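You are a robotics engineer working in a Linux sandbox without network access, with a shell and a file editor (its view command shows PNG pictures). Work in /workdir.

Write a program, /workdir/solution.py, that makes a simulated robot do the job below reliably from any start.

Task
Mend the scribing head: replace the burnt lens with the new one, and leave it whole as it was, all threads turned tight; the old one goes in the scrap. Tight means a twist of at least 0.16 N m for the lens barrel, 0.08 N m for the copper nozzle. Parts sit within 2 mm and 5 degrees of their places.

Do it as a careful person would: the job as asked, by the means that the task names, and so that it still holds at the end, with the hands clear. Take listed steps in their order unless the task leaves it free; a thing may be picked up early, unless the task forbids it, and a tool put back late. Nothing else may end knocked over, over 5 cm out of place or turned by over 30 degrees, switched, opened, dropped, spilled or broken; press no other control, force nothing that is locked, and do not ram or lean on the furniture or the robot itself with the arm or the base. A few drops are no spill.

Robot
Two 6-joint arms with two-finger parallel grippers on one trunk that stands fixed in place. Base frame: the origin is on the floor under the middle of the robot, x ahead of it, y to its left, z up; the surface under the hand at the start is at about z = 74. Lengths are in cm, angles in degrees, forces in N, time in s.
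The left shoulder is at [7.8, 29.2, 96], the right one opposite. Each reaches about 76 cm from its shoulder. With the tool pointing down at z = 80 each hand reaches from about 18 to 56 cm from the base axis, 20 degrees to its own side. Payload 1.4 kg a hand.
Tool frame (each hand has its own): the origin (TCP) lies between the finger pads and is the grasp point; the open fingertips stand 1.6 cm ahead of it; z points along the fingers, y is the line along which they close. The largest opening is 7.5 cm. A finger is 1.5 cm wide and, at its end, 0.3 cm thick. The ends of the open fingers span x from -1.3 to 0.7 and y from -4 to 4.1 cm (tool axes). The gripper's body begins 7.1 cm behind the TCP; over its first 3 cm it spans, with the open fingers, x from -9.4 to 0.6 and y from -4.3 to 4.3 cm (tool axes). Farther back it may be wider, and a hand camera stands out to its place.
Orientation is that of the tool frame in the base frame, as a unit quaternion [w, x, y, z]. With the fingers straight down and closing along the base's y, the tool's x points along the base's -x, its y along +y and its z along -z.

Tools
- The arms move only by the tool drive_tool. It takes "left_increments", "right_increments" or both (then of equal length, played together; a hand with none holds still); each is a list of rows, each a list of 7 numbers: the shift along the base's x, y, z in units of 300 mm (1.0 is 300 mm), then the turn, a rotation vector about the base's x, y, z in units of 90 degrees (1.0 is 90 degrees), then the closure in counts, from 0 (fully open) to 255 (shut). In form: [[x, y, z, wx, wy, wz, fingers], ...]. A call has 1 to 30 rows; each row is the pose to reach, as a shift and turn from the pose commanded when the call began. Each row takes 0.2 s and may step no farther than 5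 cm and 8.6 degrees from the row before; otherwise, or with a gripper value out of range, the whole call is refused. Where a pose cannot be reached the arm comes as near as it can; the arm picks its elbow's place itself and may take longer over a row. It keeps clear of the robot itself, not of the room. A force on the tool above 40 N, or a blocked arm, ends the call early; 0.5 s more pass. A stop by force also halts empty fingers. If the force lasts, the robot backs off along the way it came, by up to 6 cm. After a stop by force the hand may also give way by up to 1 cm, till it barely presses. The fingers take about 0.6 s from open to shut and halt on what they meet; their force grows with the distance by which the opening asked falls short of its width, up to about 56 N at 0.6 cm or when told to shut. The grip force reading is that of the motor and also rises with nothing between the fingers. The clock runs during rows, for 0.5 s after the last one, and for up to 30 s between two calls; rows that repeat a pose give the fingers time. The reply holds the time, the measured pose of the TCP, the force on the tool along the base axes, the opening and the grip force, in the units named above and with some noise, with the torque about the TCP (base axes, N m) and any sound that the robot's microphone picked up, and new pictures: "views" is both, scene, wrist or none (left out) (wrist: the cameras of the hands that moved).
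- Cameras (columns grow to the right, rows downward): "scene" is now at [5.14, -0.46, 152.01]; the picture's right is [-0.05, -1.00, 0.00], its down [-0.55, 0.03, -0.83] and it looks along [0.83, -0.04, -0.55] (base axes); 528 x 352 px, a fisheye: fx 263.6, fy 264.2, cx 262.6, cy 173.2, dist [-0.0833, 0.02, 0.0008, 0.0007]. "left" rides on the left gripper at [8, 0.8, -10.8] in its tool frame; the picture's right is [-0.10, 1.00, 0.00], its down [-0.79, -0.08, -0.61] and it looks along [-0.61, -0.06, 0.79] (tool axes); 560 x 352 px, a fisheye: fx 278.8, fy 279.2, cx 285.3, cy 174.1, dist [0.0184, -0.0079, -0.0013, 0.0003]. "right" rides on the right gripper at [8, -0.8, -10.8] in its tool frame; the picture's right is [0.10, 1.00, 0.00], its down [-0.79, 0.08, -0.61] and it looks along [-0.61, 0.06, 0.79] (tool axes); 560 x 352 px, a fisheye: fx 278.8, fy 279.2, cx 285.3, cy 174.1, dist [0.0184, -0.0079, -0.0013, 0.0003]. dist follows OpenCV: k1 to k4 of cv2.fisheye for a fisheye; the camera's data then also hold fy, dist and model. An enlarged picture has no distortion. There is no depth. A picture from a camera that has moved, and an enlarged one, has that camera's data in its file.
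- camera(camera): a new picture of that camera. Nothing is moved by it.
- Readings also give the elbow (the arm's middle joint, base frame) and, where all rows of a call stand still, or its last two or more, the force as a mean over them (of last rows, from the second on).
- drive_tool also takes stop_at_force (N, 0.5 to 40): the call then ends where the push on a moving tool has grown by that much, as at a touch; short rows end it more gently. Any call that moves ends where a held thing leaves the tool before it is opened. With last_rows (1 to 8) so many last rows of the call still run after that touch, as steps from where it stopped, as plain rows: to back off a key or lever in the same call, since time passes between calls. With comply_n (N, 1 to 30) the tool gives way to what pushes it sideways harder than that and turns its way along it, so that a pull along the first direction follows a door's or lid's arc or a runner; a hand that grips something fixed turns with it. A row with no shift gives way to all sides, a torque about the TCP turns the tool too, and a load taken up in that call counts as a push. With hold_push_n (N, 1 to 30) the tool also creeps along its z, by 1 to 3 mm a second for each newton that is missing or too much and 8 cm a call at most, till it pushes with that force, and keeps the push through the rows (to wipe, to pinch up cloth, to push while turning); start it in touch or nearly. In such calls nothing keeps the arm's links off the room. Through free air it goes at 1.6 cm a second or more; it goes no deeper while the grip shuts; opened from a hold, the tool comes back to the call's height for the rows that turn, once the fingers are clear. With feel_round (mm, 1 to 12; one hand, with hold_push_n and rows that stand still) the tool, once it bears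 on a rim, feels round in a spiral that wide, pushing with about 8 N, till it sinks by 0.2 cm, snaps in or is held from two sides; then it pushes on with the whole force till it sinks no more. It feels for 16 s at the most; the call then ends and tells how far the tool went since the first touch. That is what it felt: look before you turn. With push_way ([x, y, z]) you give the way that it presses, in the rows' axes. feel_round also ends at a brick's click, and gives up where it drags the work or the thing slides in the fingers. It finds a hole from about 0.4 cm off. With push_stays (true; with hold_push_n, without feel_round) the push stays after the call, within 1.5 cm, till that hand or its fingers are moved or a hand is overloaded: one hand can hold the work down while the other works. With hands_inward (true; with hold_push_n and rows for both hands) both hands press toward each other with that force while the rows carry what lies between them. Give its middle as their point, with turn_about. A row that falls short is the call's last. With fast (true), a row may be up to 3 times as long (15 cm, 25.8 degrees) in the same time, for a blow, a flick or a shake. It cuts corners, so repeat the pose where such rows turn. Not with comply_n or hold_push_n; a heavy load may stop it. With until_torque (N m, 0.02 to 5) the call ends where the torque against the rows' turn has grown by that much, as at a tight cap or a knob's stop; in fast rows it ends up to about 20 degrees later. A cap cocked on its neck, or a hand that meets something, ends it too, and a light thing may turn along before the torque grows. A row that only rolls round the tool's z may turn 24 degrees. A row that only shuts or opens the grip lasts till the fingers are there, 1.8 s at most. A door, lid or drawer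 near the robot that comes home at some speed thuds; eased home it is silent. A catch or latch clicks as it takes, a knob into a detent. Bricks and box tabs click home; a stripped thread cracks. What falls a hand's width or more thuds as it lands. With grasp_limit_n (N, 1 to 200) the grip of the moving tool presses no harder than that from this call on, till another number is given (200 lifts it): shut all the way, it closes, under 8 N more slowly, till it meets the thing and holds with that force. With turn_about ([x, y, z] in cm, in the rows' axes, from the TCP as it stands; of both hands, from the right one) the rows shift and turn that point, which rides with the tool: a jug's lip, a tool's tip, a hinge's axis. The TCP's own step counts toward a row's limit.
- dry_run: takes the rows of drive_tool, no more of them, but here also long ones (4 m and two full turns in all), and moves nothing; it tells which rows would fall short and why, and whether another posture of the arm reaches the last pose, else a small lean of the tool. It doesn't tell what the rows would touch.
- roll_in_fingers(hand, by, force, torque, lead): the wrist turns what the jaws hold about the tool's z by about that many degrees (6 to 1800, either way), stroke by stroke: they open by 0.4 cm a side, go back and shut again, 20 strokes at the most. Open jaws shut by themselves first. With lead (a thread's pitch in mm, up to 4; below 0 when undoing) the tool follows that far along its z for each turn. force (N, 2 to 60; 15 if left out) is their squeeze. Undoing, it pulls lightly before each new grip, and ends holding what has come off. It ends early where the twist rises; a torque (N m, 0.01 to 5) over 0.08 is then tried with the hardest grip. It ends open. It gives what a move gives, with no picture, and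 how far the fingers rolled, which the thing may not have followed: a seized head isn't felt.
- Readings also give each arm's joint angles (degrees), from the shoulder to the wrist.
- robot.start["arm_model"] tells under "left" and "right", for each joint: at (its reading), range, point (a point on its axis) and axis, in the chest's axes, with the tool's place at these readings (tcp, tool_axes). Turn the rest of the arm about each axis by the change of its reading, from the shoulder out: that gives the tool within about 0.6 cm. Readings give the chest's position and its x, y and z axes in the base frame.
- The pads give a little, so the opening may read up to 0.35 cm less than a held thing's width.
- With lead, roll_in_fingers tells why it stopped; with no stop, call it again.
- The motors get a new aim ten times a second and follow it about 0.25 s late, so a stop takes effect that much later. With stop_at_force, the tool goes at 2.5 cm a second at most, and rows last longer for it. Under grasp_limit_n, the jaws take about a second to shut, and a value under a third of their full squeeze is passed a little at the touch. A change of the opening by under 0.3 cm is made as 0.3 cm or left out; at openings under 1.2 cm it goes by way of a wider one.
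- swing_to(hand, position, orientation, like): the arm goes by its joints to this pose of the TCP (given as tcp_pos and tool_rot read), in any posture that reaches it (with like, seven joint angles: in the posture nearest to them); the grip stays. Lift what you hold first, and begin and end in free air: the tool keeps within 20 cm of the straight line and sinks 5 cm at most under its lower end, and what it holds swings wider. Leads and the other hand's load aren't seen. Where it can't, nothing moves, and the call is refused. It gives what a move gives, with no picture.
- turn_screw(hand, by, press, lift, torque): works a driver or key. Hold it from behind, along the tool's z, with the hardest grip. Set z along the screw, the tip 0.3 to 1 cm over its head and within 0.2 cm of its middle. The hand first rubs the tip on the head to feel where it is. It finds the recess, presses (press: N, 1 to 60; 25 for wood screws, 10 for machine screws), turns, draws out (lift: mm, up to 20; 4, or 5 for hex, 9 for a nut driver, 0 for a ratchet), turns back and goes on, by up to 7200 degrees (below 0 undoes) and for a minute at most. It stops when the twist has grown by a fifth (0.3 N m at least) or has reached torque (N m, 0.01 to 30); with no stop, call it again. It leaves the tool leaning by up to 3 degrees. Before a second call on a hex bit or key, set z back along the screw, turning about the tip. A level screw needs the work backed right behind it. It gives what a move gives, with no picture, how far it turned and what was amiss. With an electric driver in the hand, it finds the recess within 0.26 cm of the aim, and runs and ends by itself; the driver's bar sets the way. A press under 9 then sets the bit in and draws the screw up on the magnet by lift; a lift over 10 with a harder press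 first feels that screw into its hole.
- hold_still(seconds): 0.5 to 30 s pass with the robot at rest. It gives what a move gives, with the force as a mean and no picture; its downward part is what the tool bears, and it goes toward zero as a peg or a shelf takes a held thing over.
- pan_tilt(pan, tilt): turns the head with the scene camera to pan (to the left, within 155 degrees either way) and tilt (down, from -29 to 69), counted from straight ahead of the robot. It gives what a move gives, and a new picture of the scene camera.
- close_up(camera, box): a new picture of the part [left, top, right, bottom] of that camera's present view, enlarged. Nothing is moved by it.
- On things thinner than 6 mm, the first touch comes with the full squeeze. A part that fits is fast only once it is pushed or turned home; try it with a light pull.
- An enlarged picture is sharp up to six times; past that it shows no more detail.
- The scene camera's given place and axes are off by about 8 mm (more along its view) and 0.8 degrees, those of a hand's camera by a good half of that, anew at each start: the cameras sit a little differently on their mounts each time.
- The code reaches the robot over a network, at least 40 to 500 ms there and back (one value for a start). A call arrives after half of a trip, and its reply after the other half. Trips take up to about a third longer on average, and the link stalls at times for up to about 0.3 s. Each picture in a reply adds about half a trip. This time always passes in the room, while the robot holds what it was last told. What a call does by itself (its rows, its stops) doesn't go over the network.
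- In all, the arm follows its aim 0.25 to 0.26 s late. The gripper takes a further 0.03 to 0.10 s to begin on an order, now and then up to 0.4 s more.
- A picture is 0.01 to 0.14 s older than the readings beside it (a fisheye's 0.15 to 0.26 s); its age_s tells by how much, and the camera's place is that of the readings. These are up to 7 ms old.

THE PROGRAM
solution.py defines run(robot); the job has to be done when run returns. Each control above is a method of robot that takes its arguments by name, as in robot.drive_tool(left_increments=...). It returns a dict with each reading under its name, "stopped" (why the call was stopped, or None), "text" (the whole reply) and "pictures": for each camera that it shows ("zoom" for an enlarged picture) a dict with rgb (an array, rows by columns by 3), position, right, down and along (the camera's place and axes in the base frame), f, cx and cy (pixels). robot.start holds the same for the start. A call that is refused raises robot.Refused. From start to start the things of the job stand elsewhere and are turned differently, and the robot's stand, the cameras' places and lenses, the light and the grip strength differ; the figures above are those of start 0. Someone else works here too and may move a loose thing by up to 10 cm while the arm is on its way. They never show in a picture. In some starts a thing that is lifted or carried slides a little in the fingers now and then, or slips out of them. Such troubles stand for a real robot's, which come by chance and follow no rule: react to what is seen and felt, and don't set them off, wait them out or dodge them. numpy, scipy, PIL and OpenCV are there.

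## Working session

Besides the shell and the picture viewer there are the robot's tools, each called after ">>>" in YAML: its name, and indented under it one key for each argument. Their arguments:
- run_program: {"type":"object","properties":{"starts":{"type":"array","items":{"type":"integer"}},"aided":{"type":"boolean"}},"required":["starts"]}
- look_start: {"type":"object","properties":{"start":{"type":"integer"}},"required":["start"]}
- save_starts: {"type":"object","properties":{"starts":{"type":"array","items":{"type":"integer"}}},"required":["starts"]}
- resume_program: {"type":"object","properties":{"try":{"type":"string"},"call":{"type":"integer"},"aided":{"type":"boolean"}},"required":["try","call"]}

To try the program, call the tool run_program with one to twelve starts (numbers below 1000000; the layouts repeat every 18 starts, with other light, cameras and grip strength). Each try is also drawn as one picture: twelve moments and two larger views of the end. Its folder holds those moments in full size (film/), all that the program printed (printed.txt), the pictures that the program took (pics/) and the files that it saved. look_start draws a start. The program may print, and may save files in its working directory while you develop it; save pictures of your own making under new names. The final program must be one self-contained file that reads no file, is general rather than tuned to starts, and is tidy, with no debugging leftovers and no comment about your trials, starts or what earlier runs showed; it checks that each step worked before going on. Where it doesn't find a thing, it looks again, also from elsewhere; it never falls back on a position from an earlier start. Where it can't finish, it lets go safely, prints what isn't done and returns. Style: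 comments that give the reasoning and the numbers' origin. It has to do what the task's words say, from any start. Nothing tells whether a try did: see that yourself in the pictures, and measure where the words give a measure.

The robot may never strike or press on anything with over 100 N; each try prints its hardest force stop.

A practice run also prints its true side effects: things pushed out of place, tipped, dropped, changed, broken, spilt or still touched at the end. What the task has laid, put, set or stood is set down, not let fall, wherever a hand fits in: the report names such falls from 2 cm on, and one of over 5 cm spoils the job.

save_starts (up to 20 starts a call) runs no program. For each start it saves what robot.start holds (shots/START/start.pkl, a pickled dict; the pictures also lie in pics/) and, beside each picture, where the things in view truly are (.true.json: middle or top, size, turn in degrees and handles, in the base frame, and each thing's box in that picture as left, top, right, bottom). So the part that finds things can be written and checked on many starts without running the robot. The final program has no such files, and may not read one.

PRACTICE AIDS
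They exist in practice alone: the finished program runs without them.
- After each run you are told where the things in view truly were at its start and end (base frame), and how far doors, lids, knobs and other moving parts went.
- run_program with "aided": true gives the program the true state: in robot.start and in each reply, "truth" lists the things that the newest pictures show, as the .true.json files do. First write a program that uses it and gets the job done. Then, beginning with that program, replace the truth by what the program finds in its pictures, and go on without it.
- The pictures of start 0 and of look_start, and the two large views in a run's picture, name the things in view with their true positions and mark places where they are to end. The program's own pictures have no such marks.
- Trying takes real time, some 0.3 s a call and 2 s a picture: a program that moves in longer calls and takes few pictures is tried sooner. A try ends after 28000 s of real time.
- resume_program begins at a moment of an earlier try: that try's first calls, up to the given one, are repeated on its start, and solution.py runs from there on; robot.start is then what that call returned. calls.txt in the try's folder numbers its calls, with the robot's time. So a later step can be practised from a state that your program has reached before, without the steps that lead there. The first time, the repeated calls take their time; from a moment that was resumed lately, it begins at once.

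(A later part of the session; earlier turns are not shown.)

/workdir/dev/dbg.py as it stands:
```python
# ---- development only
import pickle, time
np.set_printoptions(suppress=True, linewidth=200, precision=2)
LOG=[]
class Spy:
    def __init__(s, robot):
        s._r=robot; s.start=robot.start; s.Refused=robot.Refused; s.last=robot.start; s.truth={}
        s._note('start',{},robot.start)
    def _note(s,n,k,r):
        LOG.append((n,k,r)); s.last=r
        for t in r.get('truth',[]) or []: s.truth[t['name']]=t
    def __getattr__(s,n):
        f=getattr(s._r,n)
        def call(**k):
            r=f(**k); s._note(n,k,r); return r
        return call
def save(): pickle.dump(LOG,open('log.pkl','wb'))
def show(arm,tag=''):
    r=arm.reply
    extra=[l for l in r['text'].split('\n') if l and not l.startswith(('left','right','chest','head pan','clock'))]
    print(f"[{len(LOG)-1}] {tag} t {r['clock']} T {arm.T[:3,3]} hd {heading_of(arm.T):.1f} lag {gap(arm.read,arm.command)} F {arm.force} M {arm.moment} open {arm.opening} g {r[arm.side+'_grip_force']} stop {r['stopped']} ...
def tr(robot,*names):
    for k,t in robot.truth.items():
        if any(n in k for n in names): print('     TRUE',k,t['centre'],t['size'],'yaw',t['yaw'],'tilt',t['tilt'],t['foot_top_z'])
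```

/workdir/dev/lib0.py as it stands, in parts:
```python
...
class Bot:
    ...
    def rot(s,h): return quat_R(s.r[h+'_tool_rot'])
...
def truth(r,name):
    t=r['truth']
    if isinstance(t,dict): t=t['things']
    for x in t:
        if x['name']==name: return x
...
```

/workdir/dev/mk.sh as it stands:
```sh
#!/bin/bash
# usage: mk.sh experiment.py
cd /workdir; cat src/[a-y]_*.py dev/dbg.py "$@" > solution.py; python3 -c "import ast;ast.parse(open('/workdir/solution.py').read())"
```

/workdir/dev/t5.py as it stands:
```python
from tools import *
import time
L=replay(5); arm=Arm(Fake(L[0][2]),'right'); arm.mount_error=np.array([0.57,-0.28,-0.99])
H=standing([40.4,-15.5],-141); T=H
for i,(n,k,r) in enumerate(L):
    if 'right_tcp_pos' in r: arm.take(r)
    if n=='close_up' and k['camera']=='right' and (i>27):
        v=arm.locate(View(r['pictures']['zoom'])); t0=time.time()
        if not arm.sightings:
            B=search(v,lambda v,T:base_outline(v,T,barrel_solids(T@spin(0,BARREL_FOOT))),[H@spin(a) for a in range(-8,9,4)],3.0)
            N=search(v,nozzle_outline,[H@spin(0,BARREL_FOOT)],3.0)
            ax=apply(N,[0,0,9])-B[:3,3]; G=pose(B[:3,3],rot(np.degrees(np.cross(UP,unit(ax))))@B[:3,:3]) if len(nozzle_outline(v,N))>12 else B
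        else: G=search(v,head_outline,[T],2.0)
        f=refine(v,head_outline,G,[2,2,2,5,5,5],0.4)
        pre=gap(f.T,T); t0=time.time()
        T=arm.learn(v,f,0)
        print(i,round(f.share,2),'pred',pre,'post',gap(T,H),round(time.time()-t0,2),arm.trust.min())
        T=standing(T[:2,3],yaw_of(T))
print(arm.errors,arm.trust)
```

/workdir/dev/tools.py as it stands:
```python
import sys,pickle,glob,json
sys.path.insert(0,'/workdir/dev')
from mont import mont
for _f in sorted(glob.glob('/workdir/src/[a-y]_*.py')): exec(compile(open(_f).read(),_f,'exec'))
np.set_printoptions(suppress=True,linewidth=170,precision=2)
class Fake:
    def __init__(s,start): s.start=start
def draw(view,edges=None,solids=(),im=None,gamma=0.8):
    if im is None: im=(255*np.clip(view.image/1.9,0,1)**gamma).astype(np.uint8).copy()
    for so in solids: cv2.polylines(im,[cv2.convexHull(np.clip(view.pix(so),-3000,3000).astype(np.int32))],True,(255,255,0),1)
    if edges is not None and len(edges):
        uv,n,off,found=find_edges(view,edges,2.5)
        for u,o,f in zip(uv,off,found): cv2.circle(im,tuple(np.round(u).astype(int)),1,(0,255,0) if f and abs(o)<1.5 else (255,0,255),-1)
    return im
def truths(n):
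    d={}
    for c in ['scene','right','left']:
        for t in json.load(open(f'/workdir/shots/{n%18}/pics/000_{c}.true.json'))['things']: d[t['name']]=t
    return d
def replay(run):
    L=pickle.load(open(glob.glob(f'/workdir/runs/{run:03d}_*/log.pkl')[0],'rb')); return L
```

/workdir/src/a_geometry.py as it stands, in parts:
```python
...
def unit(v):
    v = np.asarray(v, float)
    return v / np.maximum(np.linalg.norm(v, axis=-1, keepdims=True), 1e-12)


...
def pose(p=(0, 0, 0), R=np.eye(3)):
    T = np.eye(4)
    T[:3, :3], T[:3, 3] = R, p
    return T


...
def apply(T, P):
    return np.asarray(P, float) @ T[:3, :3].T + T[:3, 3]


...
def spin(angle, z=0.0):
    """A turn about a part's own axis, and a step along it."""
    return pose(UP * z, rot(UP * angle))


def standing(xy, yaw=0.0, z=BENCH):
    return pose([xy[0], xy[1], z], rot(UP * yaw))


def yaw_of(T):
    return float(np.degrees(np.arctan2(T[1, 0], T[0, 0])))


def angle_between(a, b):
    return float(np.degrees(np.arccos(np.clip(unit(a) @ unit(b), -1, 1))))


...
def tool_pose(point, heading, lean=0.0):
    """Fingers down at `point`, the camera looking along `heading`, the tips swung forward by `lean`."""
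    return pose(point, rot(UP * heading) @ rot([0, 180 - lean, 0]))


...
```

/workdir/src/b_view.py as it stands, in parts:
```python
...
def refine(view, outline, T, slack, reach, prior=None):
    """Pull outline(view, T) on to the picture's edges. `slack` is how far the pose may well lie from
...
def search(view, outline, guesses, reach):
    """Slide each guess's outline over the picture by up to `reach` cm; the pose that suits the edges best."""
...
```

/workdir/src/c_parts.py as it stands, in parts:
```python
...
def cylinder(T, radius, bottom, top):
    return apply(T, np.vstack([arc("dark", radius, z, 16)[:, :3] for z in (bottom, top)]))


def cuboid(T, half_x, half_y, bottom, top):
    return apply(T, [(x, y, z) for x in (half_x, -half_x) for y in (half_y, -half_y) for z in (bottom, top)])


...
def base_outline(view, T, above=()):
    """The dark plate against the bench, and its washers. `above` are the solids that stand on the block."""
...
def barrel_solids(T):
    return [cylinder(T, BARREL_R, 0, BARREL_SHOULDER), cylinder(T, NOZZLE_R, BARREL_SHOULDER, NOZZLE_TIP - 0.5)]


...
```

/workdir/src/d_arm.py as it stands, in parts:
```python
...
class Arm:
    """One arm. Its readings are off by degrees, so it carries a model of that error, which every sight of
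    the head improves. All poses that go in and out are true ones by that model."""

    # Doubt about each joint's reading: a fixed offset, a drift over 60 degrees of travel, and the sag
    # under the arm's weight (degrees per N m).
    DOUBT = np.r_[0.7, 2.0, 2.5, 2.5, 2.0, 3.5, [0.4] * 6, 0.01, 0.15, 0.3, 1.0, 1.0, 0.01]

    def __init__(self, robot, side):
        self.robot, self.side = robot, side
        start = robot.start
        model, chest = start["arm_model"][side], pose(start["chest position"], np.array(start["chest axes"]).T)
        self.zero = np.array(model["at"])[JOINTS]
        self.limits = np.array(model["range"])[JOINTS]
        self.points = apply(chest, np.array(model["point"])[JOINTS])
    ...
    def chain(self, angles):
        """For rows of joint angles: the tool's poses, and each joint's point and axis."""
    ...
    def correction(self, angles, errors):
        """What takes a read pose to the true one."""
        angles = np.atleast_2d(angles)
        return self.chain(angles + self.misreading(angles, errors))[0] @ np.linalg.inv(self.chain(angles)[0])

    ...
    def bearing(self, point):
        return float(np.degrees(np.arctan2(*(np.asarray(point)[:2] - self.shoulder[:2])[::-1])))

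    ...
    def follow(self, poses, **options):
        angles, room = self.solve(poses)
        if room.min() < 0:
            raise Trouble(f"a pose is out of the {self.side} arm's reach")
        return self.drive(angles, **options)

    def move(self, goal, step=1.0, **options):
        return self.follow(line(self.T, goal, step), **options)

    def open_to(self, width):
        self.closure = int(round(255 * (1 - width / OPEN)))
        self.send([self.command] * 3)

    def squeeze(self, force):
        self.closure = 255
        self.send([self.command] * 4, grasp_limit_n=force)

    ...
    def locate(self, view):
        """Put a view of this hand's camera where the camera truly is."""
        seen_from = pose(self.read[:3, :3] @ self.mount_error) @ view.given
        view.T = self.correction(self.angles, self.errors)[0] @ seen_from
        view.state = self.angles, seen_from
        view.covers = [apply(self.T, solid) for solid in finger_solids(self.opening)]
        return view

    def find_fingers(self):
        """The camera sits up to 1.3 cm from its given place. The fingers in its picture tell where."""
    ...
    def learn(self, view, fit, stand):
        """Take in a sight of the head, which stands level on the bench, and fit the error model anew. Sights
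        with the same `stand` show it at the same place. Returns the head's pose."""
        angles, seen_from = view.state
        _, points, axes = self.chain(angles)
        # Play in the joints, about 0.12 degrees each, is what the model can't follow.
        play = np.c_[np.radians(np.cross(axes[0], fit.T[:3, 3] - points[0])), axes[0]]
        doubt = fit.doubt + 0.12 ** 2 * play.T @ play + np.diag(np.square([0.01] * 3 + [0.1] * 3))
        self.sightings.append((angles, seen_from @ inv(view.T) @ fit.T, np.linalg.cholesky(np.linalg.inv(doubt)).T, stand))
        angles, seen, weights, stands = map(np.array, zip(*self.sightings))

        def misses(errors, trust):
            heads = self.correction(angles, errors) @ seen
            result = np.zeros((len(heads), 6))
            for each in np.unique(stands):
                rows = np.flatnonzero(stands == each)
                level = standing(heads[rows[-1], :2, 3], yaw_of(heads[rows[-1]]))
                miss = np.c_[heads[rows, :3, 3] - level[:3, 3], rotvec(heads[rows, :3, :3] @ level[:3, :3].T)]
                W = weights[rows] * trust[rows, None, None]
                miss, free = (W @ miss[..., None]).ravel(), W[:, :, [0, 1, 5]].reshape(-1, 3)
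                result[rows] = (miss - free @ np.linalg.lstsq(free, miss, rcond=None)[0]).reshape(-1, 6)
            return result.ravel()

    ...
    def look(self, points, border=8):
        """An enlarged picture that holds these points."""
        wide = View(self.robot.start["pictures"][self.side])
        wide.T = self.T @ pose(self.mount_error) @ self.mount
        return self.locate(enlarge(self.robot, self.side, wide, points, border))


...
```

```bash
cd /workdir; python3 - <<'EOF'
s=open('src/d_arm.py').read()
s=s.replace('''    # under the arm's weight (degrees per N m).
    DOUBT = np.r_[0.7, 2.0, 2.5, 2.5, 2.0, 3.5, [0.4] * 6, 0.01, 0.15, 0.3, 1.0, 1.0, 0.01]''','''    # under the arm's weight (degrees per N m); then about the camera's turn on its mount.
    DOUBT = np.r_[0.7, 2.0, 2.5, 2.5, 2.0, 3.5, [0.4] * 6, 0.01, 0.15, 0.3, 1.0, 1.0, 0.01, [0.45] * 3]''')
s=s.replace('''        seen_from = pose(self.read[:3, :3] @ self.mount_error) @ view.given
        view.T = self.correction(self.angles, self.errors)[0] @ seen_from
        view.state = self.angles, seen_from
''','''        view.mount = pose(self.mount_error) @ inv(self.read) @ view.given
        view.T = self.T @ pose(R=rot(self.errors[18:])) @ view.mount
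''')
s=s.replace('''        angles, seen_from = view.state
        _, points, axes = self.chain(angles)
''','''        _, points, axes = self.chain(self.angles)
''')
s=s.replace('''        self.sightings.append((angles, seen_from @ inv(view.T) @ fit.T, np.linalg.cholesky(np.linalg.inv(doubt)).T, stand))
        angles, seen, weights, stands = map(np.array, zip(*self.sightings))
''','''        self.sightings.append((self.angles, self.read, view.mount @ inv(view.T) @ fit.T,
                               np.linalg.cholesky(np.linalg.inv(doubt)).T, stand))
        angles, read, seen, weights, stands = map(np.array, zip(*self.sightings))
''')
s=s.replace("heads = self.correction(angles, errors) @ seen","heads = self.correction(angles, errors) @ read @ pose(R=rot(errors[18:])) @ seen")
open('src/d_arm.py','w').write(s)
EOF
cd dev; python3 t5.py
cat > e4.py <<'EOF'
def head_points(H): return np.vstack([cuboid(H,4.4,3.4,0,1),cylinder(H,1.5,12,14.6)])
def see_head(arm,H,stand,first=False):
    v=arm.look(head_points(H),10)
    if first:
        B=search(v,lambda v,T:base_outline(v,T,barrel_solids(T@spin(0,BARREL_FOOT))),[H@spin(a) for a in range(-8,9,4)],3.0)
        N=search(v,nozzle_outline,[H@spin(0,BARREL_FOOT)],3.0)
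        ax=apply(N,[0,0,9])-B[:3,3]; G=pose(B[:3,3],rot(np.degrees(np.cross(UP,unit(ax))))@B[:3,:3])
    else: G=search(v,head_outline,[H@spin(a) for a in (-6,0,6)],1.5)
    f=refine(v,head_outline,G,[2,2,2,5,5,5],0.4)
    pre=gap(f.T,H)
    T=arm.learn(v,f,stand) if f.share>0.6 else H
    print('   head',round(f.share,2),'pred',pre,'now',T[:3,3],round(yaw_of(T),1),'tilt',round(angle_between(T[:3,2],UP),2))
    return standing(T[:2,3],yaw_of(T))
def run(robot):
    robot=Spy(robot)
    try: main(robot)
    finally: save()
def main(robot):
    robot.pan_tilt(pan=-20,tilt=62)
    t=robot.truth['scribing head']; H=standing(t['centre'],t['yaw'])
    arm=Arm(robot,'right'); b=arm.bearing(H[:3,3])
    arm.move(tool_pose(H[:3,3]+[0,0,20],b),2.5); show(arm)
    print(arm.find_fingers(),arm.mount_error)
    H=see_head(arm,H,0,True)
    for d,z in((70,19),(-70,19),(-70,17)):
        arm.move(tool_pose(H[:3,3]+[0,0,z],b+d),2.5); show(arm); H=see_head(arm,H,0)
    print(arm.errors)
    arm.move(tool_pose(H[:3,3]+[0,0,9],b-70),1.0); show(arm); H=see_head(arm,H,0)
    for k in range(3):
        P=H[:3,3]+[0,0,9]
        arm.move(tool_pose(P,b-70),1.0); arm.squeeze(40); show(arm,'grip')
        for j in range(4):
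            arm.move(tool_pose(P,b-70+35*(j+1))); show(arm,'turn')
        arm.open_to(7.5); show(arm,'open'); H=see_head(arm,H,k+1); tr(robot,'barrel','head')
        arm.move(tool_pose(H[:3,3]+[0,0,9],b-70)); H=see_head(arm,H,k+1)
EOF
./mk.sh dev/e4.py
```

```text
29 0.99 pred [-0.39 -0.82 -0.02 -1.34  2.29  4.03] post [ 1.35  0.2  -0.   -0.01  0.01  4.02] 0.26 0.9999040143130196
33 1.0 pred [-0.41 -0.33  0.04 -0.47  0.45 -0.29] post [ 1.28  0.1   0.   -0.09  0.1   0.54] 0.3 0.9469742576436471
37 1.0 pred [-0.19  0.02 -0.09 -0.15  0.46  0.06] post [ 1.31  0.14 -0.03 -0.04  0.14  0.29] 0.29 0.9301538147893125
41 0.99 pred [ 0.14  0.17  0.04  0.06 -0.09  0.24] post [ 1.42  0.29  0.03  0.04 -0.06  0.48] 0.34 0.9525130777027203
45 0.98 pred [ 0.04  0.1   0.03  0.19 -0.04 -0.  ] post [ 1.34  0.28  0.03  0.12 -0.05 -0.14] 0.32 0.9561924256562568
49 1.0 pred [-0.   -0.    0.02  0.17 -0.09 -0.21] post [ 1.35  0.23  0.02  0.08 -0.05 -0.48] 0.37 0.9498271655686467
53 0.92 pred [ 0.02 -0.13  0.02  0.02  0.01 -0.07] post [ 1.39  0.13  0.02  0.02  0.01 -0.55] 0.38 0.9535269372748388
57 0.99 pred [ 0.02 -0.05 -0.01 -0.05  0.01 -0.09] post [ 1.42  0.08 -0.01 -0.04  0.01 -0.7 ] 0.46 0.9552569024614461
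61 0.97 pred [ 0.2   0.24  0.04  0.25 -0.16 -1.  ] post [ 1.33  0.19 -0.01  0.08  0.19 -1.65] 0.34 0.6776503351017756
65 0.96 pred [ 0.06 -0.   -0.04  0.01 -0.16  1.07] post [ 1.48  0.21 -0.02  0.01 -0.13 -0.64] 0.33 0.6774695810251553
69 0.92 pred [ 0.19  0.04 -0.09 -0.12 -0.45 -0.28] post [ 1.44  0.15 -0.09 -0.17 -0.29 -1.01] 0.33 0.6868302070500014
73 0.81 pred [ 0.13  0.09 -0.06 -0.22 -0.6  -0.69] post [ 1.4   0.15 -0.06 -0.08 -0.32 -2.1 ] 0.38 0.5391681863644047
[-0.01 -0.65  0.22 -2.82  0.29  4.58 -0.26 -0.03 -0.05 -0.71 -0.   -0.02  0.    0.13 -0.03  0.23 -0.15 -0.   -0.46  0.59  0.34] [0.93 0.98 0.95 0.95 0.94 0.95 0.98 0.97 0.64 0.96 0.84 0.54]
```

>>> run_program:
  starts: [2]
  aided: true

```text
start 2: the program ran to its end; ended at 101 s after 46 calls; force stops 0; side effects: none; picture: runs/007_start2/film.png
truly, at the start (base frame, cm): scribing head middle [40.4, -15.5, 76.6], turned -141.0 degrees; lens middle [36.5, -33.1, 74.9], turned 148.0 degrees; lens barrel middle [40.4, -15.5, 82.7], turned -141.0 degrees; copper nozzle middle [40.4, -15.5, 87.5], turned -141.0 degrees; scrap top [42.3, 2.1, 74.4], turned 108.0 degrees; red hose plug middle [35.3, 36.8, 74.7], turned -180.0 degrees; green hose plug middle [31.1, 38.3, 74.7], turned -180.0 degrees; yellow hose plug middle [39.5, 38.3, 74.7], turned -180.0 degrees; lens coaster middle [43.5, -26.0, 74.3], turned -90.0 degrees; white hose plug middle [43.7, 36.8, 74.7], turned -180.0 degrees; blue hose plug middle [47.9, 38.3, 74.7], turned -180.0 degrees; leaflet middle [60.5, -12.2, 88.3], turned -94.0 degrees; scrap tray middle [42.3, 2.1, 75.1], turned -72.0 degrees
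truly, at the end (base frame, cm): scribing head middle [40.6, -15.4, 76.6], turned -105.0 degrees; lens middle [36.5, -33.1, 74.9], turned 148.0 degrees; lens barrel middle [40.6, -15.4, 82.8], turned -83.0 degrees; copper nozzle middle [40.6, -15.4, 87.6], turned -83.0 degrees; scrap top [42.3, 2.1, 74.4], turned 108.0 degrees; lens coaster middle [43.5, -26.0, 74.3], turned -90.0 degrees; leaflet middle [60.5, -12.2, 88.3], turned -94.0 degrees; scrap tray middle [42.3, 2.1, 75.1], turned -72.0 degrees; red hose plug middle [35.3, 36.8, 74.7], turned -180.0 degrees; green hose plug middle [31.1, 38.3, 74.7], turned -180.0 degrees; yellow hose plug middle [39.5, 38.3, 74.7], turned -180.0 degrees; white hose plug middle [43.7, 36.8, 74.7], turned -180.0 degrees; blue hose plug middle [47.9, 38.3, 74.7], turned -180.0 degrees
T [ 41.51 -15.29  83.01] hd -12.9 lag [ 0.02  0.13  0.    0.23 -0.12 -0.79] F [-2.4  0.2 -0.6] M [-0.09  0.12 -0.03] open 4.54 g 33.5 stop None 
[28] turn t 59.8 T [ 41.57 -15.34  83.05] hd 22.5 lag [ 0.09  0.09  0.05  0.51 -0.02 -0.4 ] F [-1.9 -1.1 -0.7] M [ 0.13  0.07 -0.07] open 4.54 g 34.6 stop None 
[29] turn t 62.4 T [ 41.64 -15.33  83.06] hd 57.8 lag [ 0.16  0.1   0.05  0.31 -0.21 -0.13] F [ 1.9 -0.9  3. ] M [ 0.24  0.15 -0.05] open 4.54 g 33.6 stop None 
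[30] turn t 65.1 T [ 41.6  -15.28  83.09] hd 92.6 lag [ 0.12  0.14  0.09  0.25 -0.04 -0.34] F [3.1 1.6 2.3] M [-0.12  0.25 -0.01] open 4.54 g 33.6 stop None 
[31] open t 66.6 T [ 41.43 -15.36  83.02] hd 93.0 lag [-0.04  0.06  0.02  0.26 -0.03  0.15] F [ 0.19 -0.09  0.17] M [0.03 0.02 0.03] open 7.49 g 0.1 stop None 
   head 0.38 pred [ 0.16  0.41  0.04  0.09 -0.01 -7.29] now [ 41.48 -15.43  74.  ] -141.2 tilt 0.0
     TRUE scribing head [40.6, -15.3, 76.6] [8.4, 6.4, 5.2] yaw -111.0 tilt 0 [74.0, 79.2]
     TRUE lens barrel [40.6, -15.3, 82.8] [4.7, 4.7, 8.9] yaw 137.0 tilt 0 [78.4, 87.2]
   head 0.45 pred [ 0.18  0.18  0.06 -0.09 -0.02  0.85] now [ 41.48 -15.43  74.  ] -141.2 tilt 0.0
[37] grip t 80.0 T [ 41.68 -15.33  82.93] hd -47.4 lag [ 0.2   0.11 -0.08  0.13 -0.25 -0.24] F [-0.61  0.31 -0.21] M [-0.05  0.14  0.01] open 4.64 g 34.6 stop None 
[38] turn t 82.7 T [ 41.6  -15.35  82.99] hd -12.4 lag [ 0.12  0.07 -0.02  0.24 -0.11 -0.33] F [-2.3 -1.7  0.3] M [ 0.11 -0.09 -0.06] open 4.64 g 34.0 stop None 
[39] turn t 85.4 T [ 41.56 -15.3   83.02] hd 22.5 lag [ 0.08  0.12  0.01  0.4  -0.52 -0.4 ] F [-1.2 -1.6 -0.7] M [ 0.21  0.08 -0.07] open 4.64 g 33.4 stop None 
[40] turn t 88.1 T [ 41.6  -15.28  83.04] hd 57.6 lag [ 0.12  0.15  0.02  0.49 -0.51 -0.29] F [ 1.1 -0.5  1.7] M [ 0.03  0.17 -0.03] open 4.64 g 34.4 stop None 
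[41] turn t 90.7 T [ 41.57 -15.24  83.03] hd 92.7 lag [ 0.1   0.18  0.02  0.44 -0.35 -0.18] F [3.4 1.4 2.7] M [ 0.1   0.21 -0.04] open 4.64 g 33.8 stop None 
[42] open t 92.2 T [ 41.5  -15.25  83.01] hd 92.7 lag [ 0.03  0.17  0.01  0.35 -0.28 -0.18] F [2.45 0.74 0.31] M [ 0.08 -0.03 -0.02] open 7.49 g 0.1 stop None 
   head 0.39 pred [0.17 0.21 0.12 0.04 0.01 8.85] now [ 41.48 -15.43  74.  ] -141.2 tilt 0.0
     TRUE scribing head [40.6, -15.4, 76.6] [8.4, 6.4, 5.2] yaw -105.0 tilt 0 [74.0, 79.2]
     TRUE lens barrel [40.6, -15.4, 82.8] [4.7, 4.7, 8.9] yaw -83.0 tilt 0 [78.4, 87.3]
   head 0.44 pred [ 0.18 -0.03  0.12 -0.29 -0.17  7.39] now [ 41.48 -15.43  74.  ] -141.2 tilt 0.0
```

```bash
cd /workdir; head -32 runs/007_start2/printed.txt | cut -c1-230
```

```text
[2]  t 3.6 T [ 40.3  -15.67  93.9 ] hd 22.6 lag [-0.1  -0.17 -0.1  -0.16  0.2  -0.28] F [-3.  -0.9 -0.9] M [0.01 0.02 0.03] open 7.49 g 0.1 stop None 
True [ 0.58 -0.28 -0.98]
   head 1.0 pred [-0.49 -0.89  0.02 -1.33  2.34  4.02] now [ 41.72 -15.36  74.  ] -137.0 tilt 0.01
[5]  t 9.7 T [ 41.61 -15.35  92.94] hd 92.7 lag [-0.12  0.   -0.06  0.05 -0.03 -0.16] F [ 2.7  0.9 -0.1] M [ 0.01  0.   -0.03] open 7.49 g 0.1 stop None 
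   head 0.98 pred [ 0.02  0.66 -0.04  0.9   0.43  0.02] now [ 41.76 -15.11  74.  ] -141.3 tilt 0.08
[8]  t 18.9 T [ 41.76 -15.14  92.92] hd -46.6 lag [-0.01 -0.03 -0.07 -0.01  0.35  0.52] F [ 2.7  1.7 -0.3] M [-0.04  0.03 -0.04] open 7.49 g 0.1 stop None 
   head 1.0 pred [-0.03 -0.3  -0.03 -0.18  0.25 -0.34] now [ 41.57 -15.48  73.97] -141.4 tilt 0.11
[10]  t 20.9 T [ 41.58 -15.52  91.04] hd -46.9 lag [ 0.01 -0.03  0.04 -0.06  0.11  0.23] F [-1.2 -0.1  1.3] M [0.   0.02 0.05] open 7.49 g 0.1 stop None 
   head 1.0 pred [-0.01  0.01 -0.09 -0.1   0.13  0.05] now [ 41.51 -15.48  73.93] -141.3 tilt 0.12
[-0.   -0.93  0.86 -3.17  0.26  4.11 -0.21  0.01 -0.06 -0.03  0.01 -0.04  0.    0.01  0.03  0.09 -0.25 -0.   -0.45  0.5   0.01]
[12]  t 24.4 T [ 41.49 -15.48  83.21] hd -46.8 lag [-0.02 -0.01  0.21 -0.01  0.06  0.29] F [0.  0.  2.3] M [-0.03  0.02  0.02] open 7.49 g 0.0 stop None 
   head 1.0 pred [ 0.06  0.06 -0.03 -0.15 -0.02  0.04] now [ 41.48 -15.43  73.98] -141.2 tilt 0.1
[15] grip t 28.8 T [ 41.48 -15.36  83.11] hd -47.0 lag [ 0.01  0.07  0.1   0.14 -0.25  0.12] F [1.7  0.13 1.4 ] M [-0.07  0.29  0.07] open 4.64 g 34.1 stop None 
[16] turn t 31.5 T [ 41.53 -15.33  83.14] hd -13.4 lag [ 0.04  0.09  0.14 -0.    0.12 -1.25] F [-3.2 -1.7 -0.3] M [ 0.12 -0.05 -0.17] open 4.64 g 33.7 stop None 
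[17] turn t 34.4 T [ 41.68 -15.25  83.16] hd 22.4 lag [ 0.2   0.18  0.15  0.31 -0.66 -0.51] F [-2.3 -1.7  3. ] M [-0.01  0.03 -0.1 ] open 4.61 g 34.2 stop None 
[18] turn t 37.1 T [ 41.7  -15.22  83.18] hd 57.5 lag [ 0.22  0.2   0.16  0.48 -0.51 -0.38] F [3.  2.2 2.5] M [ 0.08  0.18 -0.03] open 4.61 g 33.6 stop None 
[19] turn t 39.9 T [ 41.62 -15.26  83.15] hd 92.7 lag [ 0.14  0.16  0.14  0.52 -0.43 -0.18] F [3.1 2.2 5.5] M [ 0.07  0.32 -0.02] open 4.61 g 33.2 stop None 
[20] open t 41.4 T [ 41.49 -15.31  83.05] hd 92.7 lag [ 0.02  0.12  0.05  0.51 -0.27 -0.18] F [0.67 0.   1.39] M [0.02 0.   0.  ] open 7.49 g 0.0 stop None 
   head 0.37 pred [ 0.2   0.24 -0.01  0.12 -0.05 -5.89] now [ 41.48 -15.43  74.  ] -141.2 tilt 0.0
     TRUE scribing head [40.6, -15.4, 76.6] [8.4, 6.4, 5.2] yaw -115.0 tilt 0 [74.0, 79.2]
     TRUE lens barrel [40.6, -15.4, 82.8] [4.7, 4.7, 8.9] yaw -4.0 tilt 0 [78.3, 87.2]
   head 0.45 pred [ 0.22  0.04  0.01  0.03 -0.05  7.69] now [ 41.48 -15.43  74.  ] -141.2 tilt 0.0
[26] grip t 54.4 T [ 41.53 -15.31  82.99] hd -47.3 lag [ 0.06  0.12 -0.02  0.18 -0.14 -0.14] F [ 0.27  0.38 -0.16] M [-0.05  0.08 -0.01] open 4.54 g 35.0 stop None 
[27] turn t 57.1 T [ 41.51 -15.29  83.01] hd -12.9 lag [ 0.02  0.13  0.    0.23 -0.12 -0.79] F [-2.4  0.2 -0.6] M [-0.09  0.12 -0.03] open 4.54 g 33.5 stop None 
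[28] turn t 59.8 T [ 41.57 -15.34  83.05] hd 22.5 lag [ 0.09  0.09  0.05  0.51 -0.02 -0.4 ] F [-1.9 -1.1 -0.7] M [ 0.13  0.07 -0.07] open 4.54 g 34.6 stop None 
[29] turn t 62.4 T [ 41.64 -15.33  83.06] hd 57.8 lag [ 0.16  0.1   0.05  0.31 -0.21 -0.13] F [ 1.9 -0.9  3. ] M [ 0.24  0.15 -0.05] open 4.54 g 33.6 stop None 
[30] turn t 65.1 T [ 41.6  -15.28  83.09] hd 92.6 lag [ 0.12  0.14  0.09  0.25 -0.04 -0.34] F [3.1 1.6 2.3] M [-0.12  0.25 -0.01] open 4.54 g 33.6 stop None 
[31] open t 66.6 T [ 41.43 -15.36  83.02] hd 93.0 lag [-0.04  0.06  0.02  0.26 -0.03  0.15] F [ 0.19 -0.09  0.17] M [0.03 0.02 0.03] open 7.49 g 0.1 stop None 
   head 0.38 pred [ 0.16  0.41  0.04  0.09 -0.01 -7.29] now [ 41.48 -15.43  74.  ] -141.2 tilt 0.0
     TRUE scribing head [40.6, -15.3, 76.6] [8.4, 6.4, 5.2] yaw -111.0 tilt 0 [74.0, 79.2]
     TRUE lens barrel [40.6, -15.3, 82.8] [4.7, 4.7, 8.9] yaw 137.0 tilt 0 [78.4, 87.2]
   head 0.45 pred [ 0.18  0.18  0.06 -0.09 -0.02  0.85] now [ 41.48 -15.43  74.  ] -141.2 tilt 0.0
```

```bash
cd /workdir; python3 - <<'EOF'
s=open('dev/dbg.py').read()
s=s.replace('''    def __init__(s, robot):
        s._r=robot; s.start=robot.start; s.Refused=robot.Refused; s.last=robot.start; s.truth={}
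        s._note('start',{},robot.start)''','''    def __init__(s, robot, run=None, upto=0):
        import glob
        s._old=pickle.load(open(glob.glob(f'/workdir/runs/{run:03d}_*/log.pkl')[0],'rb'))[:upto+1] if run else []
        s._r=robot; s.start=s._old[0][2] if run else robot.start; s.Refused=robot.Refused; s.last=s.start; s.truth={}
        s._note('start',{},s.start)''')
s=s.replace('''            r=f(**k); s._note(n,k,r); return r''','''            if len(LOG)<len(s._old):
                assert s._old[len(LOG)][0]==n,(len(LOG),n,s._old[len(LOG)][0])
                r=s._old[len(LOG)][2]
            else: r=f(**k)
            s._note(n,k,r); return r''')
open('dev/dbg.py','w').write(s)
s=open('dev/e4.py').read()
s=s.replace("robot=Spy(robot)","robot=Spy(robot,7,46)")
s+='''
    print('---- live')
    def refind(H,stand):
        v=arm.look(head_points(H),10)
        o=lambda v,T:base_outline(v,T,barrel_solids(T@spin(0,BARREL_FOOT)))
        f=refine(v,o,search(v,o,[H@spin(a) for a in range(-40,41,5)],1.0),[1,1,.2,.5,.5,5],.3)
        print('   base',round(f.share,2),gap(f.T,H),yaw_of(f.T)); return standing(f.T[:2,3],yaw_of(f.T))
    H=refind(H,5)
    for k in range(5):
        P=H[:3,3]+[0,0,9]
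        arm.move(tool_pose(P,b-90),1.0); arm.squeeze(40); show(arm,'grip')
        arm.follow([tool_pose(P,b-90+a) for a in np.arange(7.5,181,7.5)],hold_push_n=5); show(arm,'turn')
        arm.open_to(7.5); show(arm,'open'); H=refind(H,6); tr(robot,'barrel','head')
'''
open('dev/e4.py','w').write(s)
EOF
dev/mk.sh dev/e4.py
```

```text
(no output)
```

>>> resume_program:
  try: "007_start2"
  call: 46
  aided: true

```text
start 2: the program ran to its end; ended at 200 s after 30 calls; force stops 0; side effects: lh nozzle is still touched; picture: runs/008_start2/film.png
truly, at the start (base frame, cm): scribing head middle [40.4, -15.5, 76.6], turned -141.0 degrees; lens middle [36.5, -33.1, 74.9], turned 148.0 degrees; lens barrel middle [40.4, -15.5, 82.7], turned -141.0 degrees; copper nozzle middle [40.4, -15.5, 87.5], turned -141.0 degrees; scrap top [42.3, 2.1, 74.4], turned 108.0 degrees; red hose plug middle [35.3, 36.8, 74.7], turned -180.0 degrees; green hose plug middle [31.1, 38.3, 74.7], turned -180.0 degrees; yellow hose plug middle [39.5, 38.3, 74.7], turned -180.0 degrees; lens coaster middle [43.5, -26.0, 74.3], turned -90.0 degrees; white hose plug middle [43.7, 36.8, 74.7], turned -180.0 degrees; blue hose plug middle [47.9, 38.3, 74.7], turned -180.0 degrees; leaflet middle [60.5, -12.2, 88.3], turned -94.0 degrees; scrap tray middle [42.3, 2.1, 75.1], turned -72.0 degrees
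truly, at the end (base frame, cm): scribing head middle [41.5, -14.7, 76.7], turned -92.0 degrees; lens middle [36.5, -33.1, 74.9], turned 148.0 degrees; lens barrel middle [41.6, -14.7, 83.0], turned 27.0 degrees; copper nozzle middle [41.7, -14.7, 87.7], turned 27.0 degrees; scrap top [42.3, 2.1, 74.4], turned 108.0 degrees; lens coaster middle [43.5, -26.0, 74.3], turned -90.0 degrees; leaflet middle [60.5, -12.2, 88.3], turned -94.0 degrees; scrap tray middle [42.3, 2.1, 75.1], turned -72.0 degrees; red hose plug middle [35.3, 36.8, 74.7], turned -180.0 degrees; green hose plug middle [31.1, 38.3, 74.7], turned -180.0 degrees; yellow hose plug middle [39.5, 38.3, 74.7], turned -180.0 degrees; white hose plug middle [43.7, 36.8, 74.7], turned -180.0 degrees; blue hose plug middle [47.9, 38.3, 74.7], turned -180.0 degrees
01] open 7.49 g 0.0 stop None 
   base 0.89 [-0.05  0.14 -0.14  0.58  0.2   0.56] -102.89748888552135
     TRUE scribing head [40.5, -15.3, 76.6] [8.4, 6.4, 5.2] yaw -103.0 tilt 0 [74.0, 79.2]
     TRUE lens barrel [40.5, -15.3, 82.9] [4.7, 4.7, 8.9] yaw -83.0 tilt 0 [78.5, 87.4]
[61] grip t 151.1 T [ 41.43 -14.95  82.31] hd -66.9 lag [-0.02  0.04 -0.7   0.18  0.1   0.17] F [-1.29 -0.58  0.78] M [ 0.05 -0.13  0.  ] open 4.64 g 35.7 stop None 
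[62] turn t 156.8 T [ 41.7  -15.22  82.35] hd 112.7 lag [ 0.25 -0.23 -0.66 -0.79 -0.81 -0.14] F [ 2.4 -0.2  6.2] M [ 0.33  0.24 -0.03] open 4.64 g 35.6 stop None 
[63] open t 158.2 T [ 40.9  -15.77  82.43] hd 111.9 lag [-0.55 -0.79 -0.54 -2.43  0.71 -0.85] F [-0.57 -1.02  8.04] M [ 0.16 -0.37  0.02] open 7.49 g 0.0 stop None 
   base 0.79 [ 0.18  0.27 -0.09  0.19  0.31  2.13] -100.77233793453934
     TRUE scribing head [40.8, -15.2, 76.7] [8.4, 6.4, 5.2] yaw -101.0 tilt 1 [74.0, 79.4]
     TRUE lens barrel [40.9, -15.3, 83.0] [4.7, 4.7, 8.9] yaw -9.0 tilt 1 [78.5, 87.5]
[67] grip t 171.8 T [ 41.44 -14.62  82.28] hd -66.8 lag [-0.18  0.1  -0.72  0.47  0.34  0.26] F [ 1.8  -1.27  5.98] M [-0.12  0.28  0.07] open 4.61 g 34.1 stop None 
[68] turn t 177.5 T [ 42.07 -15.11  82.38] hd 112.3 lag [ 0.45 -0.39 -0.63 -1.07 -1.04 -0.55] F [ 2.6 -0.9  7.5] M [ 0.32  0.23 -0.03] open 4.57 g 34.4 stop None 
[69] open t 179.0 T [ 41.41 -15.46  82.35] hd 112.3 lag [-0.21 -0.74 -0.63 -2.07  0.38 -0.44] F [-0.13 -2.62  5.76] M [ 0.29 -0.06  0.02] open 7.49 g 0.0 stop None 
   base 0.94 [ 0.3   0.18 -0.15  0.19  0.82  4.19] -96.58074474235909
     TRUE scribing head [41.0, -15.0, 76.6] [8.4, 6.4, 5.2] yaw -97.0 tilt 0 [74.0, 79.2]
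     TRUE lens barrel [41.0, -15.0, 83.0] [4.7, 4.7, 8.9] yaw 12.0 tilt 0 [78.5, 87.4]
[73] grip t 192.3 T [ 41.82 -14.38  82.28] hd -67.1 lag [-0.1   0.15 -0.73  0.51  0.18 -0.  ] F [ 1.99 -1.19  6.21] M [-0.02  0.19 -0.01] open 4.64 g 33.8 stop None 
[74] turn t 198.0 T [ 42.42 -14.89  82.4 ] hd 112.7 lag [ 0.5  -0.35 -0.62 -1.08 -1.29 -0.13] F [ 0.7 -3.4  5.8] M [ 0.25  0.19 -0.01] open 4.64 g 34.0 stop None 
[75] open t 199.5 T [ 41.57 -15.32  82.45] hd 112.1 lag [-0.34 -0.79 -0.53 -2.46  0.21 -0.68] F [-1.07 -1.72  6.64] M [ 0.19 -0.36 -0.01] open 7.49 g 0.1 stop None 
   base 0.95 [0.41 0.24 0.03 0.19 0.66 5.01] -91.56749869049014
     TRUE scribing head [41.5, -14.7, 76.7] [8.4, 6.4, 5.2] yaw -92.0 tilt 1 [74.0, 79.3]
     TRUE lens barrel [41.6, -14.7, 83.0] [4.7, 4.7, 8.9] yaw 27.0 tilt 1 [78.5, 87.5]
```

```bash
cd /workdir; ls runs; sed -n '/---- live/,$p' runs/008*/printed.txt | cut -c1-260
```

```text
002_start0
003_start0
004_start2
005_start2
006_start2
007_start2
008_start2
---- live
   base 0.97 [ 0.16  0.04  0.02 -0.22 -0.   36.65] -104.54335631968189
[49] grip t 109.8 T [ 41.65 -15.38  83.02] hd -67.0 lag [ 0.01  0.01  0.02 -0.06  0.22  0.12] F [0.4  0.41 0.07] M [-0.01  0.03  0.02] open 4.54 g 34.3 stop None 
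[50] turn t 115.5 T [ 41.61 -15.31  83.05] hd 112.5 lag [-0.03  0.07  0.06 -0.09 -0.07 -0.33] F [2.7 2.6 7.7] M [-0.05  0.43 -0.07] open 4.54 g 34.5 stop None 
[51] open t 117.0 T [ 41.58 -15.35  82.91] hd 112.9 lag [-0.06  0.04 -0.09 -0.18 -0.01 -0.01] F [0.67 0.55 2.61] M [0.01 0.01 0.01] open 7.49 g 0.0 stop None 
   base 0.91 [-0.14  0.27 -0.15  0.69  0.13  1.09] -103.45117753110041
     TRUE scribing head [40.6, -15.4, 76.6] [8.4, 6.4, 5.2] yaw -103.0 tilt 0 [74.0, 79.2]
     TRUE lens barrel [40.6, -15.4, 82.9] [4.7, 4.7, 8.9] yaw 97.0 tilt 0 [78.5, 87.3]
[55] grip t 130.5 T [ 41.46 -15.04  82.63] hd -67.0 lag [-0.04  0.08 -0.37  0.    0.06  0.11] F [-0.4   0.1  -0.27] M [-0.05  0.15  0.03] open 4.54 g 34.5 stop None 
[56] turn t 136.2 T [ 41.63 -15.4   82.65] hd 112.4 lag [ 0.13 -0.28 -0.36 -0.73 -0.47 -0.4 ] F [1.9 1.2 7.7] M [-0.02  0.13  0.  ] open 4.54 g 34.0 stop None 
[57] open t 137.6 T [ 41.45 -15.3   82.37] hd 112.7 lag [-0.05 -0.18 -0.64 -0.38 -0.13 -0.16] F [-0.45 -0.61  2.28] M [0.03 0.03 0.01] open 7.49 g 0.0 stop None 
   base 0.89 [-0.05  0.14 -0.14  0.58  0.2   0.56] -102.89748888552135
     TRUE scribing head [40.5, -15.3, 76.6] [8.4, 6.4, 5.2] yaw -103.0 tilt 0 [74.0, 79.2]
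     TRUE lens barrel [40.5, -15.3, 82.9] [4.7, 4.7, 8.9] yaw -83.0 tilt 0 [78.5, 87.4]
[61] grip t 151.1 T [ 41.43 -14.95  82.31] hd -66.9 lag [-0.02  0.04 -0.7   0.18  0.1   0.17] F [-1.29 -0.58  0.78] M [ 0.05 -0.13  0.  ] open 4.64 g 35.7 stop None 
[62] turn t 156.8 T [ 41.7  -15.22  82.35] hd 112.7 lag [ 0.25 -0.23 -0.66 -0.79 -0.81 -0.14] F [ 2.4 -0.2  6.2] M [ 0.33  0.24 -0.03] open 4.64 g 35.6 stop None 
[63] open t 158.2 T [ 40.9  -15.77  82.43] hd 111.9 lag [-0.55 -0.79 -0.54 -2.43  0.71 -0.85] F [-0.57 -1.02  8.04] M [ 0.16 -0.37  0.02] open 7.49 g 0.0 stop None 
   base 0.79 [ 0.18  0.27 -0.09  0.19  0.31  2.13] -100.77233793453934
     TRUE scribing head [40.8, -15.2, 76.7] [8.4, 6.4, 5.2] yaw -101.0 tilt 1 [74.0, 79.4]
     TRUE lens barrel [40.9, -15.3, 83.0] [4.7, 4.7, 8.9] yaw -9.0 tilt 1 [78.5, 87.5]
[67] grip t 171.8 T [ 41.44 -14.62  82.28] hd -66.8 lag [-0.18  0.1  -0.72  0.47  0.34  0.26] F [ 1.8  -1.27  5.98] M [-0.12  0.28  0.07] open 4.61 g 34.1 stop None 
[68] turn t 177.5 T [ 42.07 -15.11  82.38] hd 112.3 lag [ 0.45 -0.39 -0.63 -1.07 -1.04 -0.55] F [ 2.6 -0.9  7.5] M [ 0.32  0.23 -0.03] open 4.57 g 34.4 stop None 
[69] open t 179.0 T [ 41.41 -15.46  82.35] hd 112.3 lag [-0.21 -0.74 -0.63 -2.07  0.38 -0.44] F [-0.13 -2.62  5.76] M [ 0.29 -0.06  0.02] open 7.49 g 0.0 stop None 
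   base 0.94 [ 0.3   0.18 -0.15  0.19  0.82  4.19] -96.58074474235909
     TRUE scribing head [41.0, -15.0, 76.6] [8.4, 6.4, 5.2] yaw -97.0 tilt 0 [74.0, 79.2]
     TRUE lens barrel [41.0, -15.0, 83.0] [4.7, 4.7, 8.9] yaw 12.0 tilt 0 [78.5, 87.4]
[73] grip t 192.3 T [ 41.82 -14.38  82.28] hd -67.1 lag [-0.1   0.15 -0.73  0.51  0.18 -0.  ] F [ 1.99 -1.19  6.21] M [-0.02  0.19 -0.01] open 4.64 g 33.8 stop None 
[74] turn t 198.0 T [ 42.42 -14.89  82.4 ] hd 112.7 lag [ 0.5  -0.35 -0.62 -1.08 -1.29 -0.13] F [ 0.7 -3.4  5.8] M [ 0.25  0.19 -0.01] open 4.64 g 34.0 stop None 
[75] open t 199.5 T [ 41.57 -15.32  82.45] hd 112.1 lag [-0.34 -0.79 -0.53 -2.46  0.21 -0.68] F [-1.07 -1.72  6.64] M [ 0.19 -0.36 -0.01] open 7.49 g 0.1 stop None 
   base 0.95 [0.41 0.24 0.03 0.19 0.66 5.01] -91.56749869049014
     TRUE scribing head [41.5, -14.7, 76.7] [8.4, 6.4, 5.2] yaw -92.0 tilt 1 [74.0, 79.3]
     TRUE lens barrel [41.6, -14.7, 83.0] [4.7, 4.7, 8.9] yaw 27.0 tilt 1 [78.5, 87.5]
```

```bash
cd /workdir; ls -la --time-style=full-iso runs/007_start2 runs/007_start2/pics runs/008_start2 runs/008_start2/pics dev/t5.py dev/e4.py | cut -c24-120 | grep -v json; cat runs/008_start2/calls.txt | tail -32 | tr '\n' ';'
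```

```text
t 2513 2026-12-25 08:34:10.268849267 +0000 dev/e4.py
t 1055 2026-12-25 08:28:45.631573691 +0000 dev/t5.py



t     4096 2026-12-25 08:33:34.631570881 +0000 .
t     4096 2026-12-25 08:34:40.811570238 +0000 ..
t      927 1970-01-01 00:00:00.000000000 +0000 calls.txt
t     4096 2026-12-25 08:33:34.607570882 +0000 film
t  1351995 1970-01-01 00:00:00.000000000 +0000 film.png
t 13773087 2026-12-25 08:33:23.167570993 +0000 log.pkl
t     4096 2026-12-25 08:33:22.865958641 +0000 pics
t     5433 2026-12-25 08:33:23.147570993 +0000 printed.txt
t    32557 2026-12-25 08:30:17.424116007 +0000 solution.py



t   4096 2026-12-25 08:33:22.865958641 +0000 .
t   4096 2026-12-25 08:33:34.631570881 +0000 ..
t 257996 1970-01-01 00:00:00.000000000 +0000 000_left.png
t 254191 1970-01-01 00:00:00.000000000 +0000 000_right.png
t 245258 1970-01-01 00:00:00.000000000 +0000 000_scene.png
t 246348 1970-01-01 00:00:00.000000000 +0000 001_scene.png
t 391702 1970-01-01 00:00:00.000000000 +0000 003_zoom.png
t 353091 1970-01-01 00:00:00.000000000 +0000 004_zoom.png
t 345262 1970-01-01 00:00:00.000000000 +0000 007_zoom.png
t 352982 1970-01-01 00:00:00.000000000 +0000 011_zoom.png
t 357648 1970-01-01 00:00:00.000000000 +0000 013_zoom.png
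t 364618 1970-01-01 00:00:00.000000000 +0000 016_zoom.png
t 356485 1970-01-01 00:00:00.000000000 +0000 026_zoom.png
t 364768 1970-01-01 00:00:00.000000000 +0000 030_zoom.png
t 357392 1970-01-01 00:00:00.000000000 +0000 041_zoom.png
t 366924 1970-01-01 00:00:00.000000000 +0000 045_zoom.png
t 354060 1970-01-01 00:00:00.000000000 +0000 056_zoom.png
t 365761 1970-01-01 00:00:00.000000000 +0000 060_zoom.png



t     4096 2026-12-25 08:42:41.891565561 +0000 .
t     4096 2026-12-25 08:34:40.811570238 +0000 ..
t     1575 1970-01-01 00:00:00.000000000 +0000 calls.txt
t     4096 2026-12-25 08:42:41.863565562 +0000 film
t  1307518 1970-01-01 00:00:00.000000000 +0000 film.png
t 19546194 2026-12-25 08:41:51.079566055 +0000 log.pkl
t     4096 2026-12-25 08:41:50.814266503 +0000 pics
t     9202 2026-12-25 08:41:51.055566055 +0000 printed.txt
t    33598 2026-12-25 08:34:40.820499836 +0000 solution.py



t   4096 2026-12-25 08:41:50.814266503 +0000 .
t   4096 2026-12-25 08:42:41.891565561 +0000 ..
t 368696 1970-01-01 00:00:00.000000000 +0000 061_zoom.png
t 372108 1970-01-01 00:00:00.000000000 +0000 062_zoom.png
t 359897 1970-01-01 00:00:00.000000000 +0000 069_zoom.png
t 359804 1970-01-01 00:00:00.000000000 +0000 077_zoom.png
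t 362168 1970-01-01 00:00:00.000000000 +0000 085_zoom.png
t 361919 1970-01-01 00:00:00.000000000 +0000 093_zoom.png
t 359023 1970-01-01 00:00:00.000000000 +0000 100_zoom.png
45 101.2 s drive_tool;46 101.3 s close_up;47 104.9 s close_up;48 107.3 s drive_tool;49 109.8 s drive_tool;50 115.5 s drive_tool;51 117.0 s drive_tool;52 117.1 s close_up;53 124.1 s drive_tool;54 128.0 s drive_tool;55 130.5 s drive_tool;56 136.2 s drive_tool;57 137.6 s drive_tool;58 137.8 s close_up;59 144.9 s drive_tool;60 148.8 s drive_tool;61 151.1 s drive_tool;62 156.8 s drive_tool;63 158.2 s drive_tool;64 158.4 s close_up;65 165.5 s drive_tool;66 169.3 s drive_tool;67 171.8 s drive_tool;68 177.5 s drive_tool;69 179.0 s drive_tool;70 179.2 s close_up;71 186.2 s drive_tool;72 190.0 s drive_tool;73 192.3 s drive_tool;74 198.0 s drive_tool;75 199.5 s drive_tool;76 199.7 s close_up;
```

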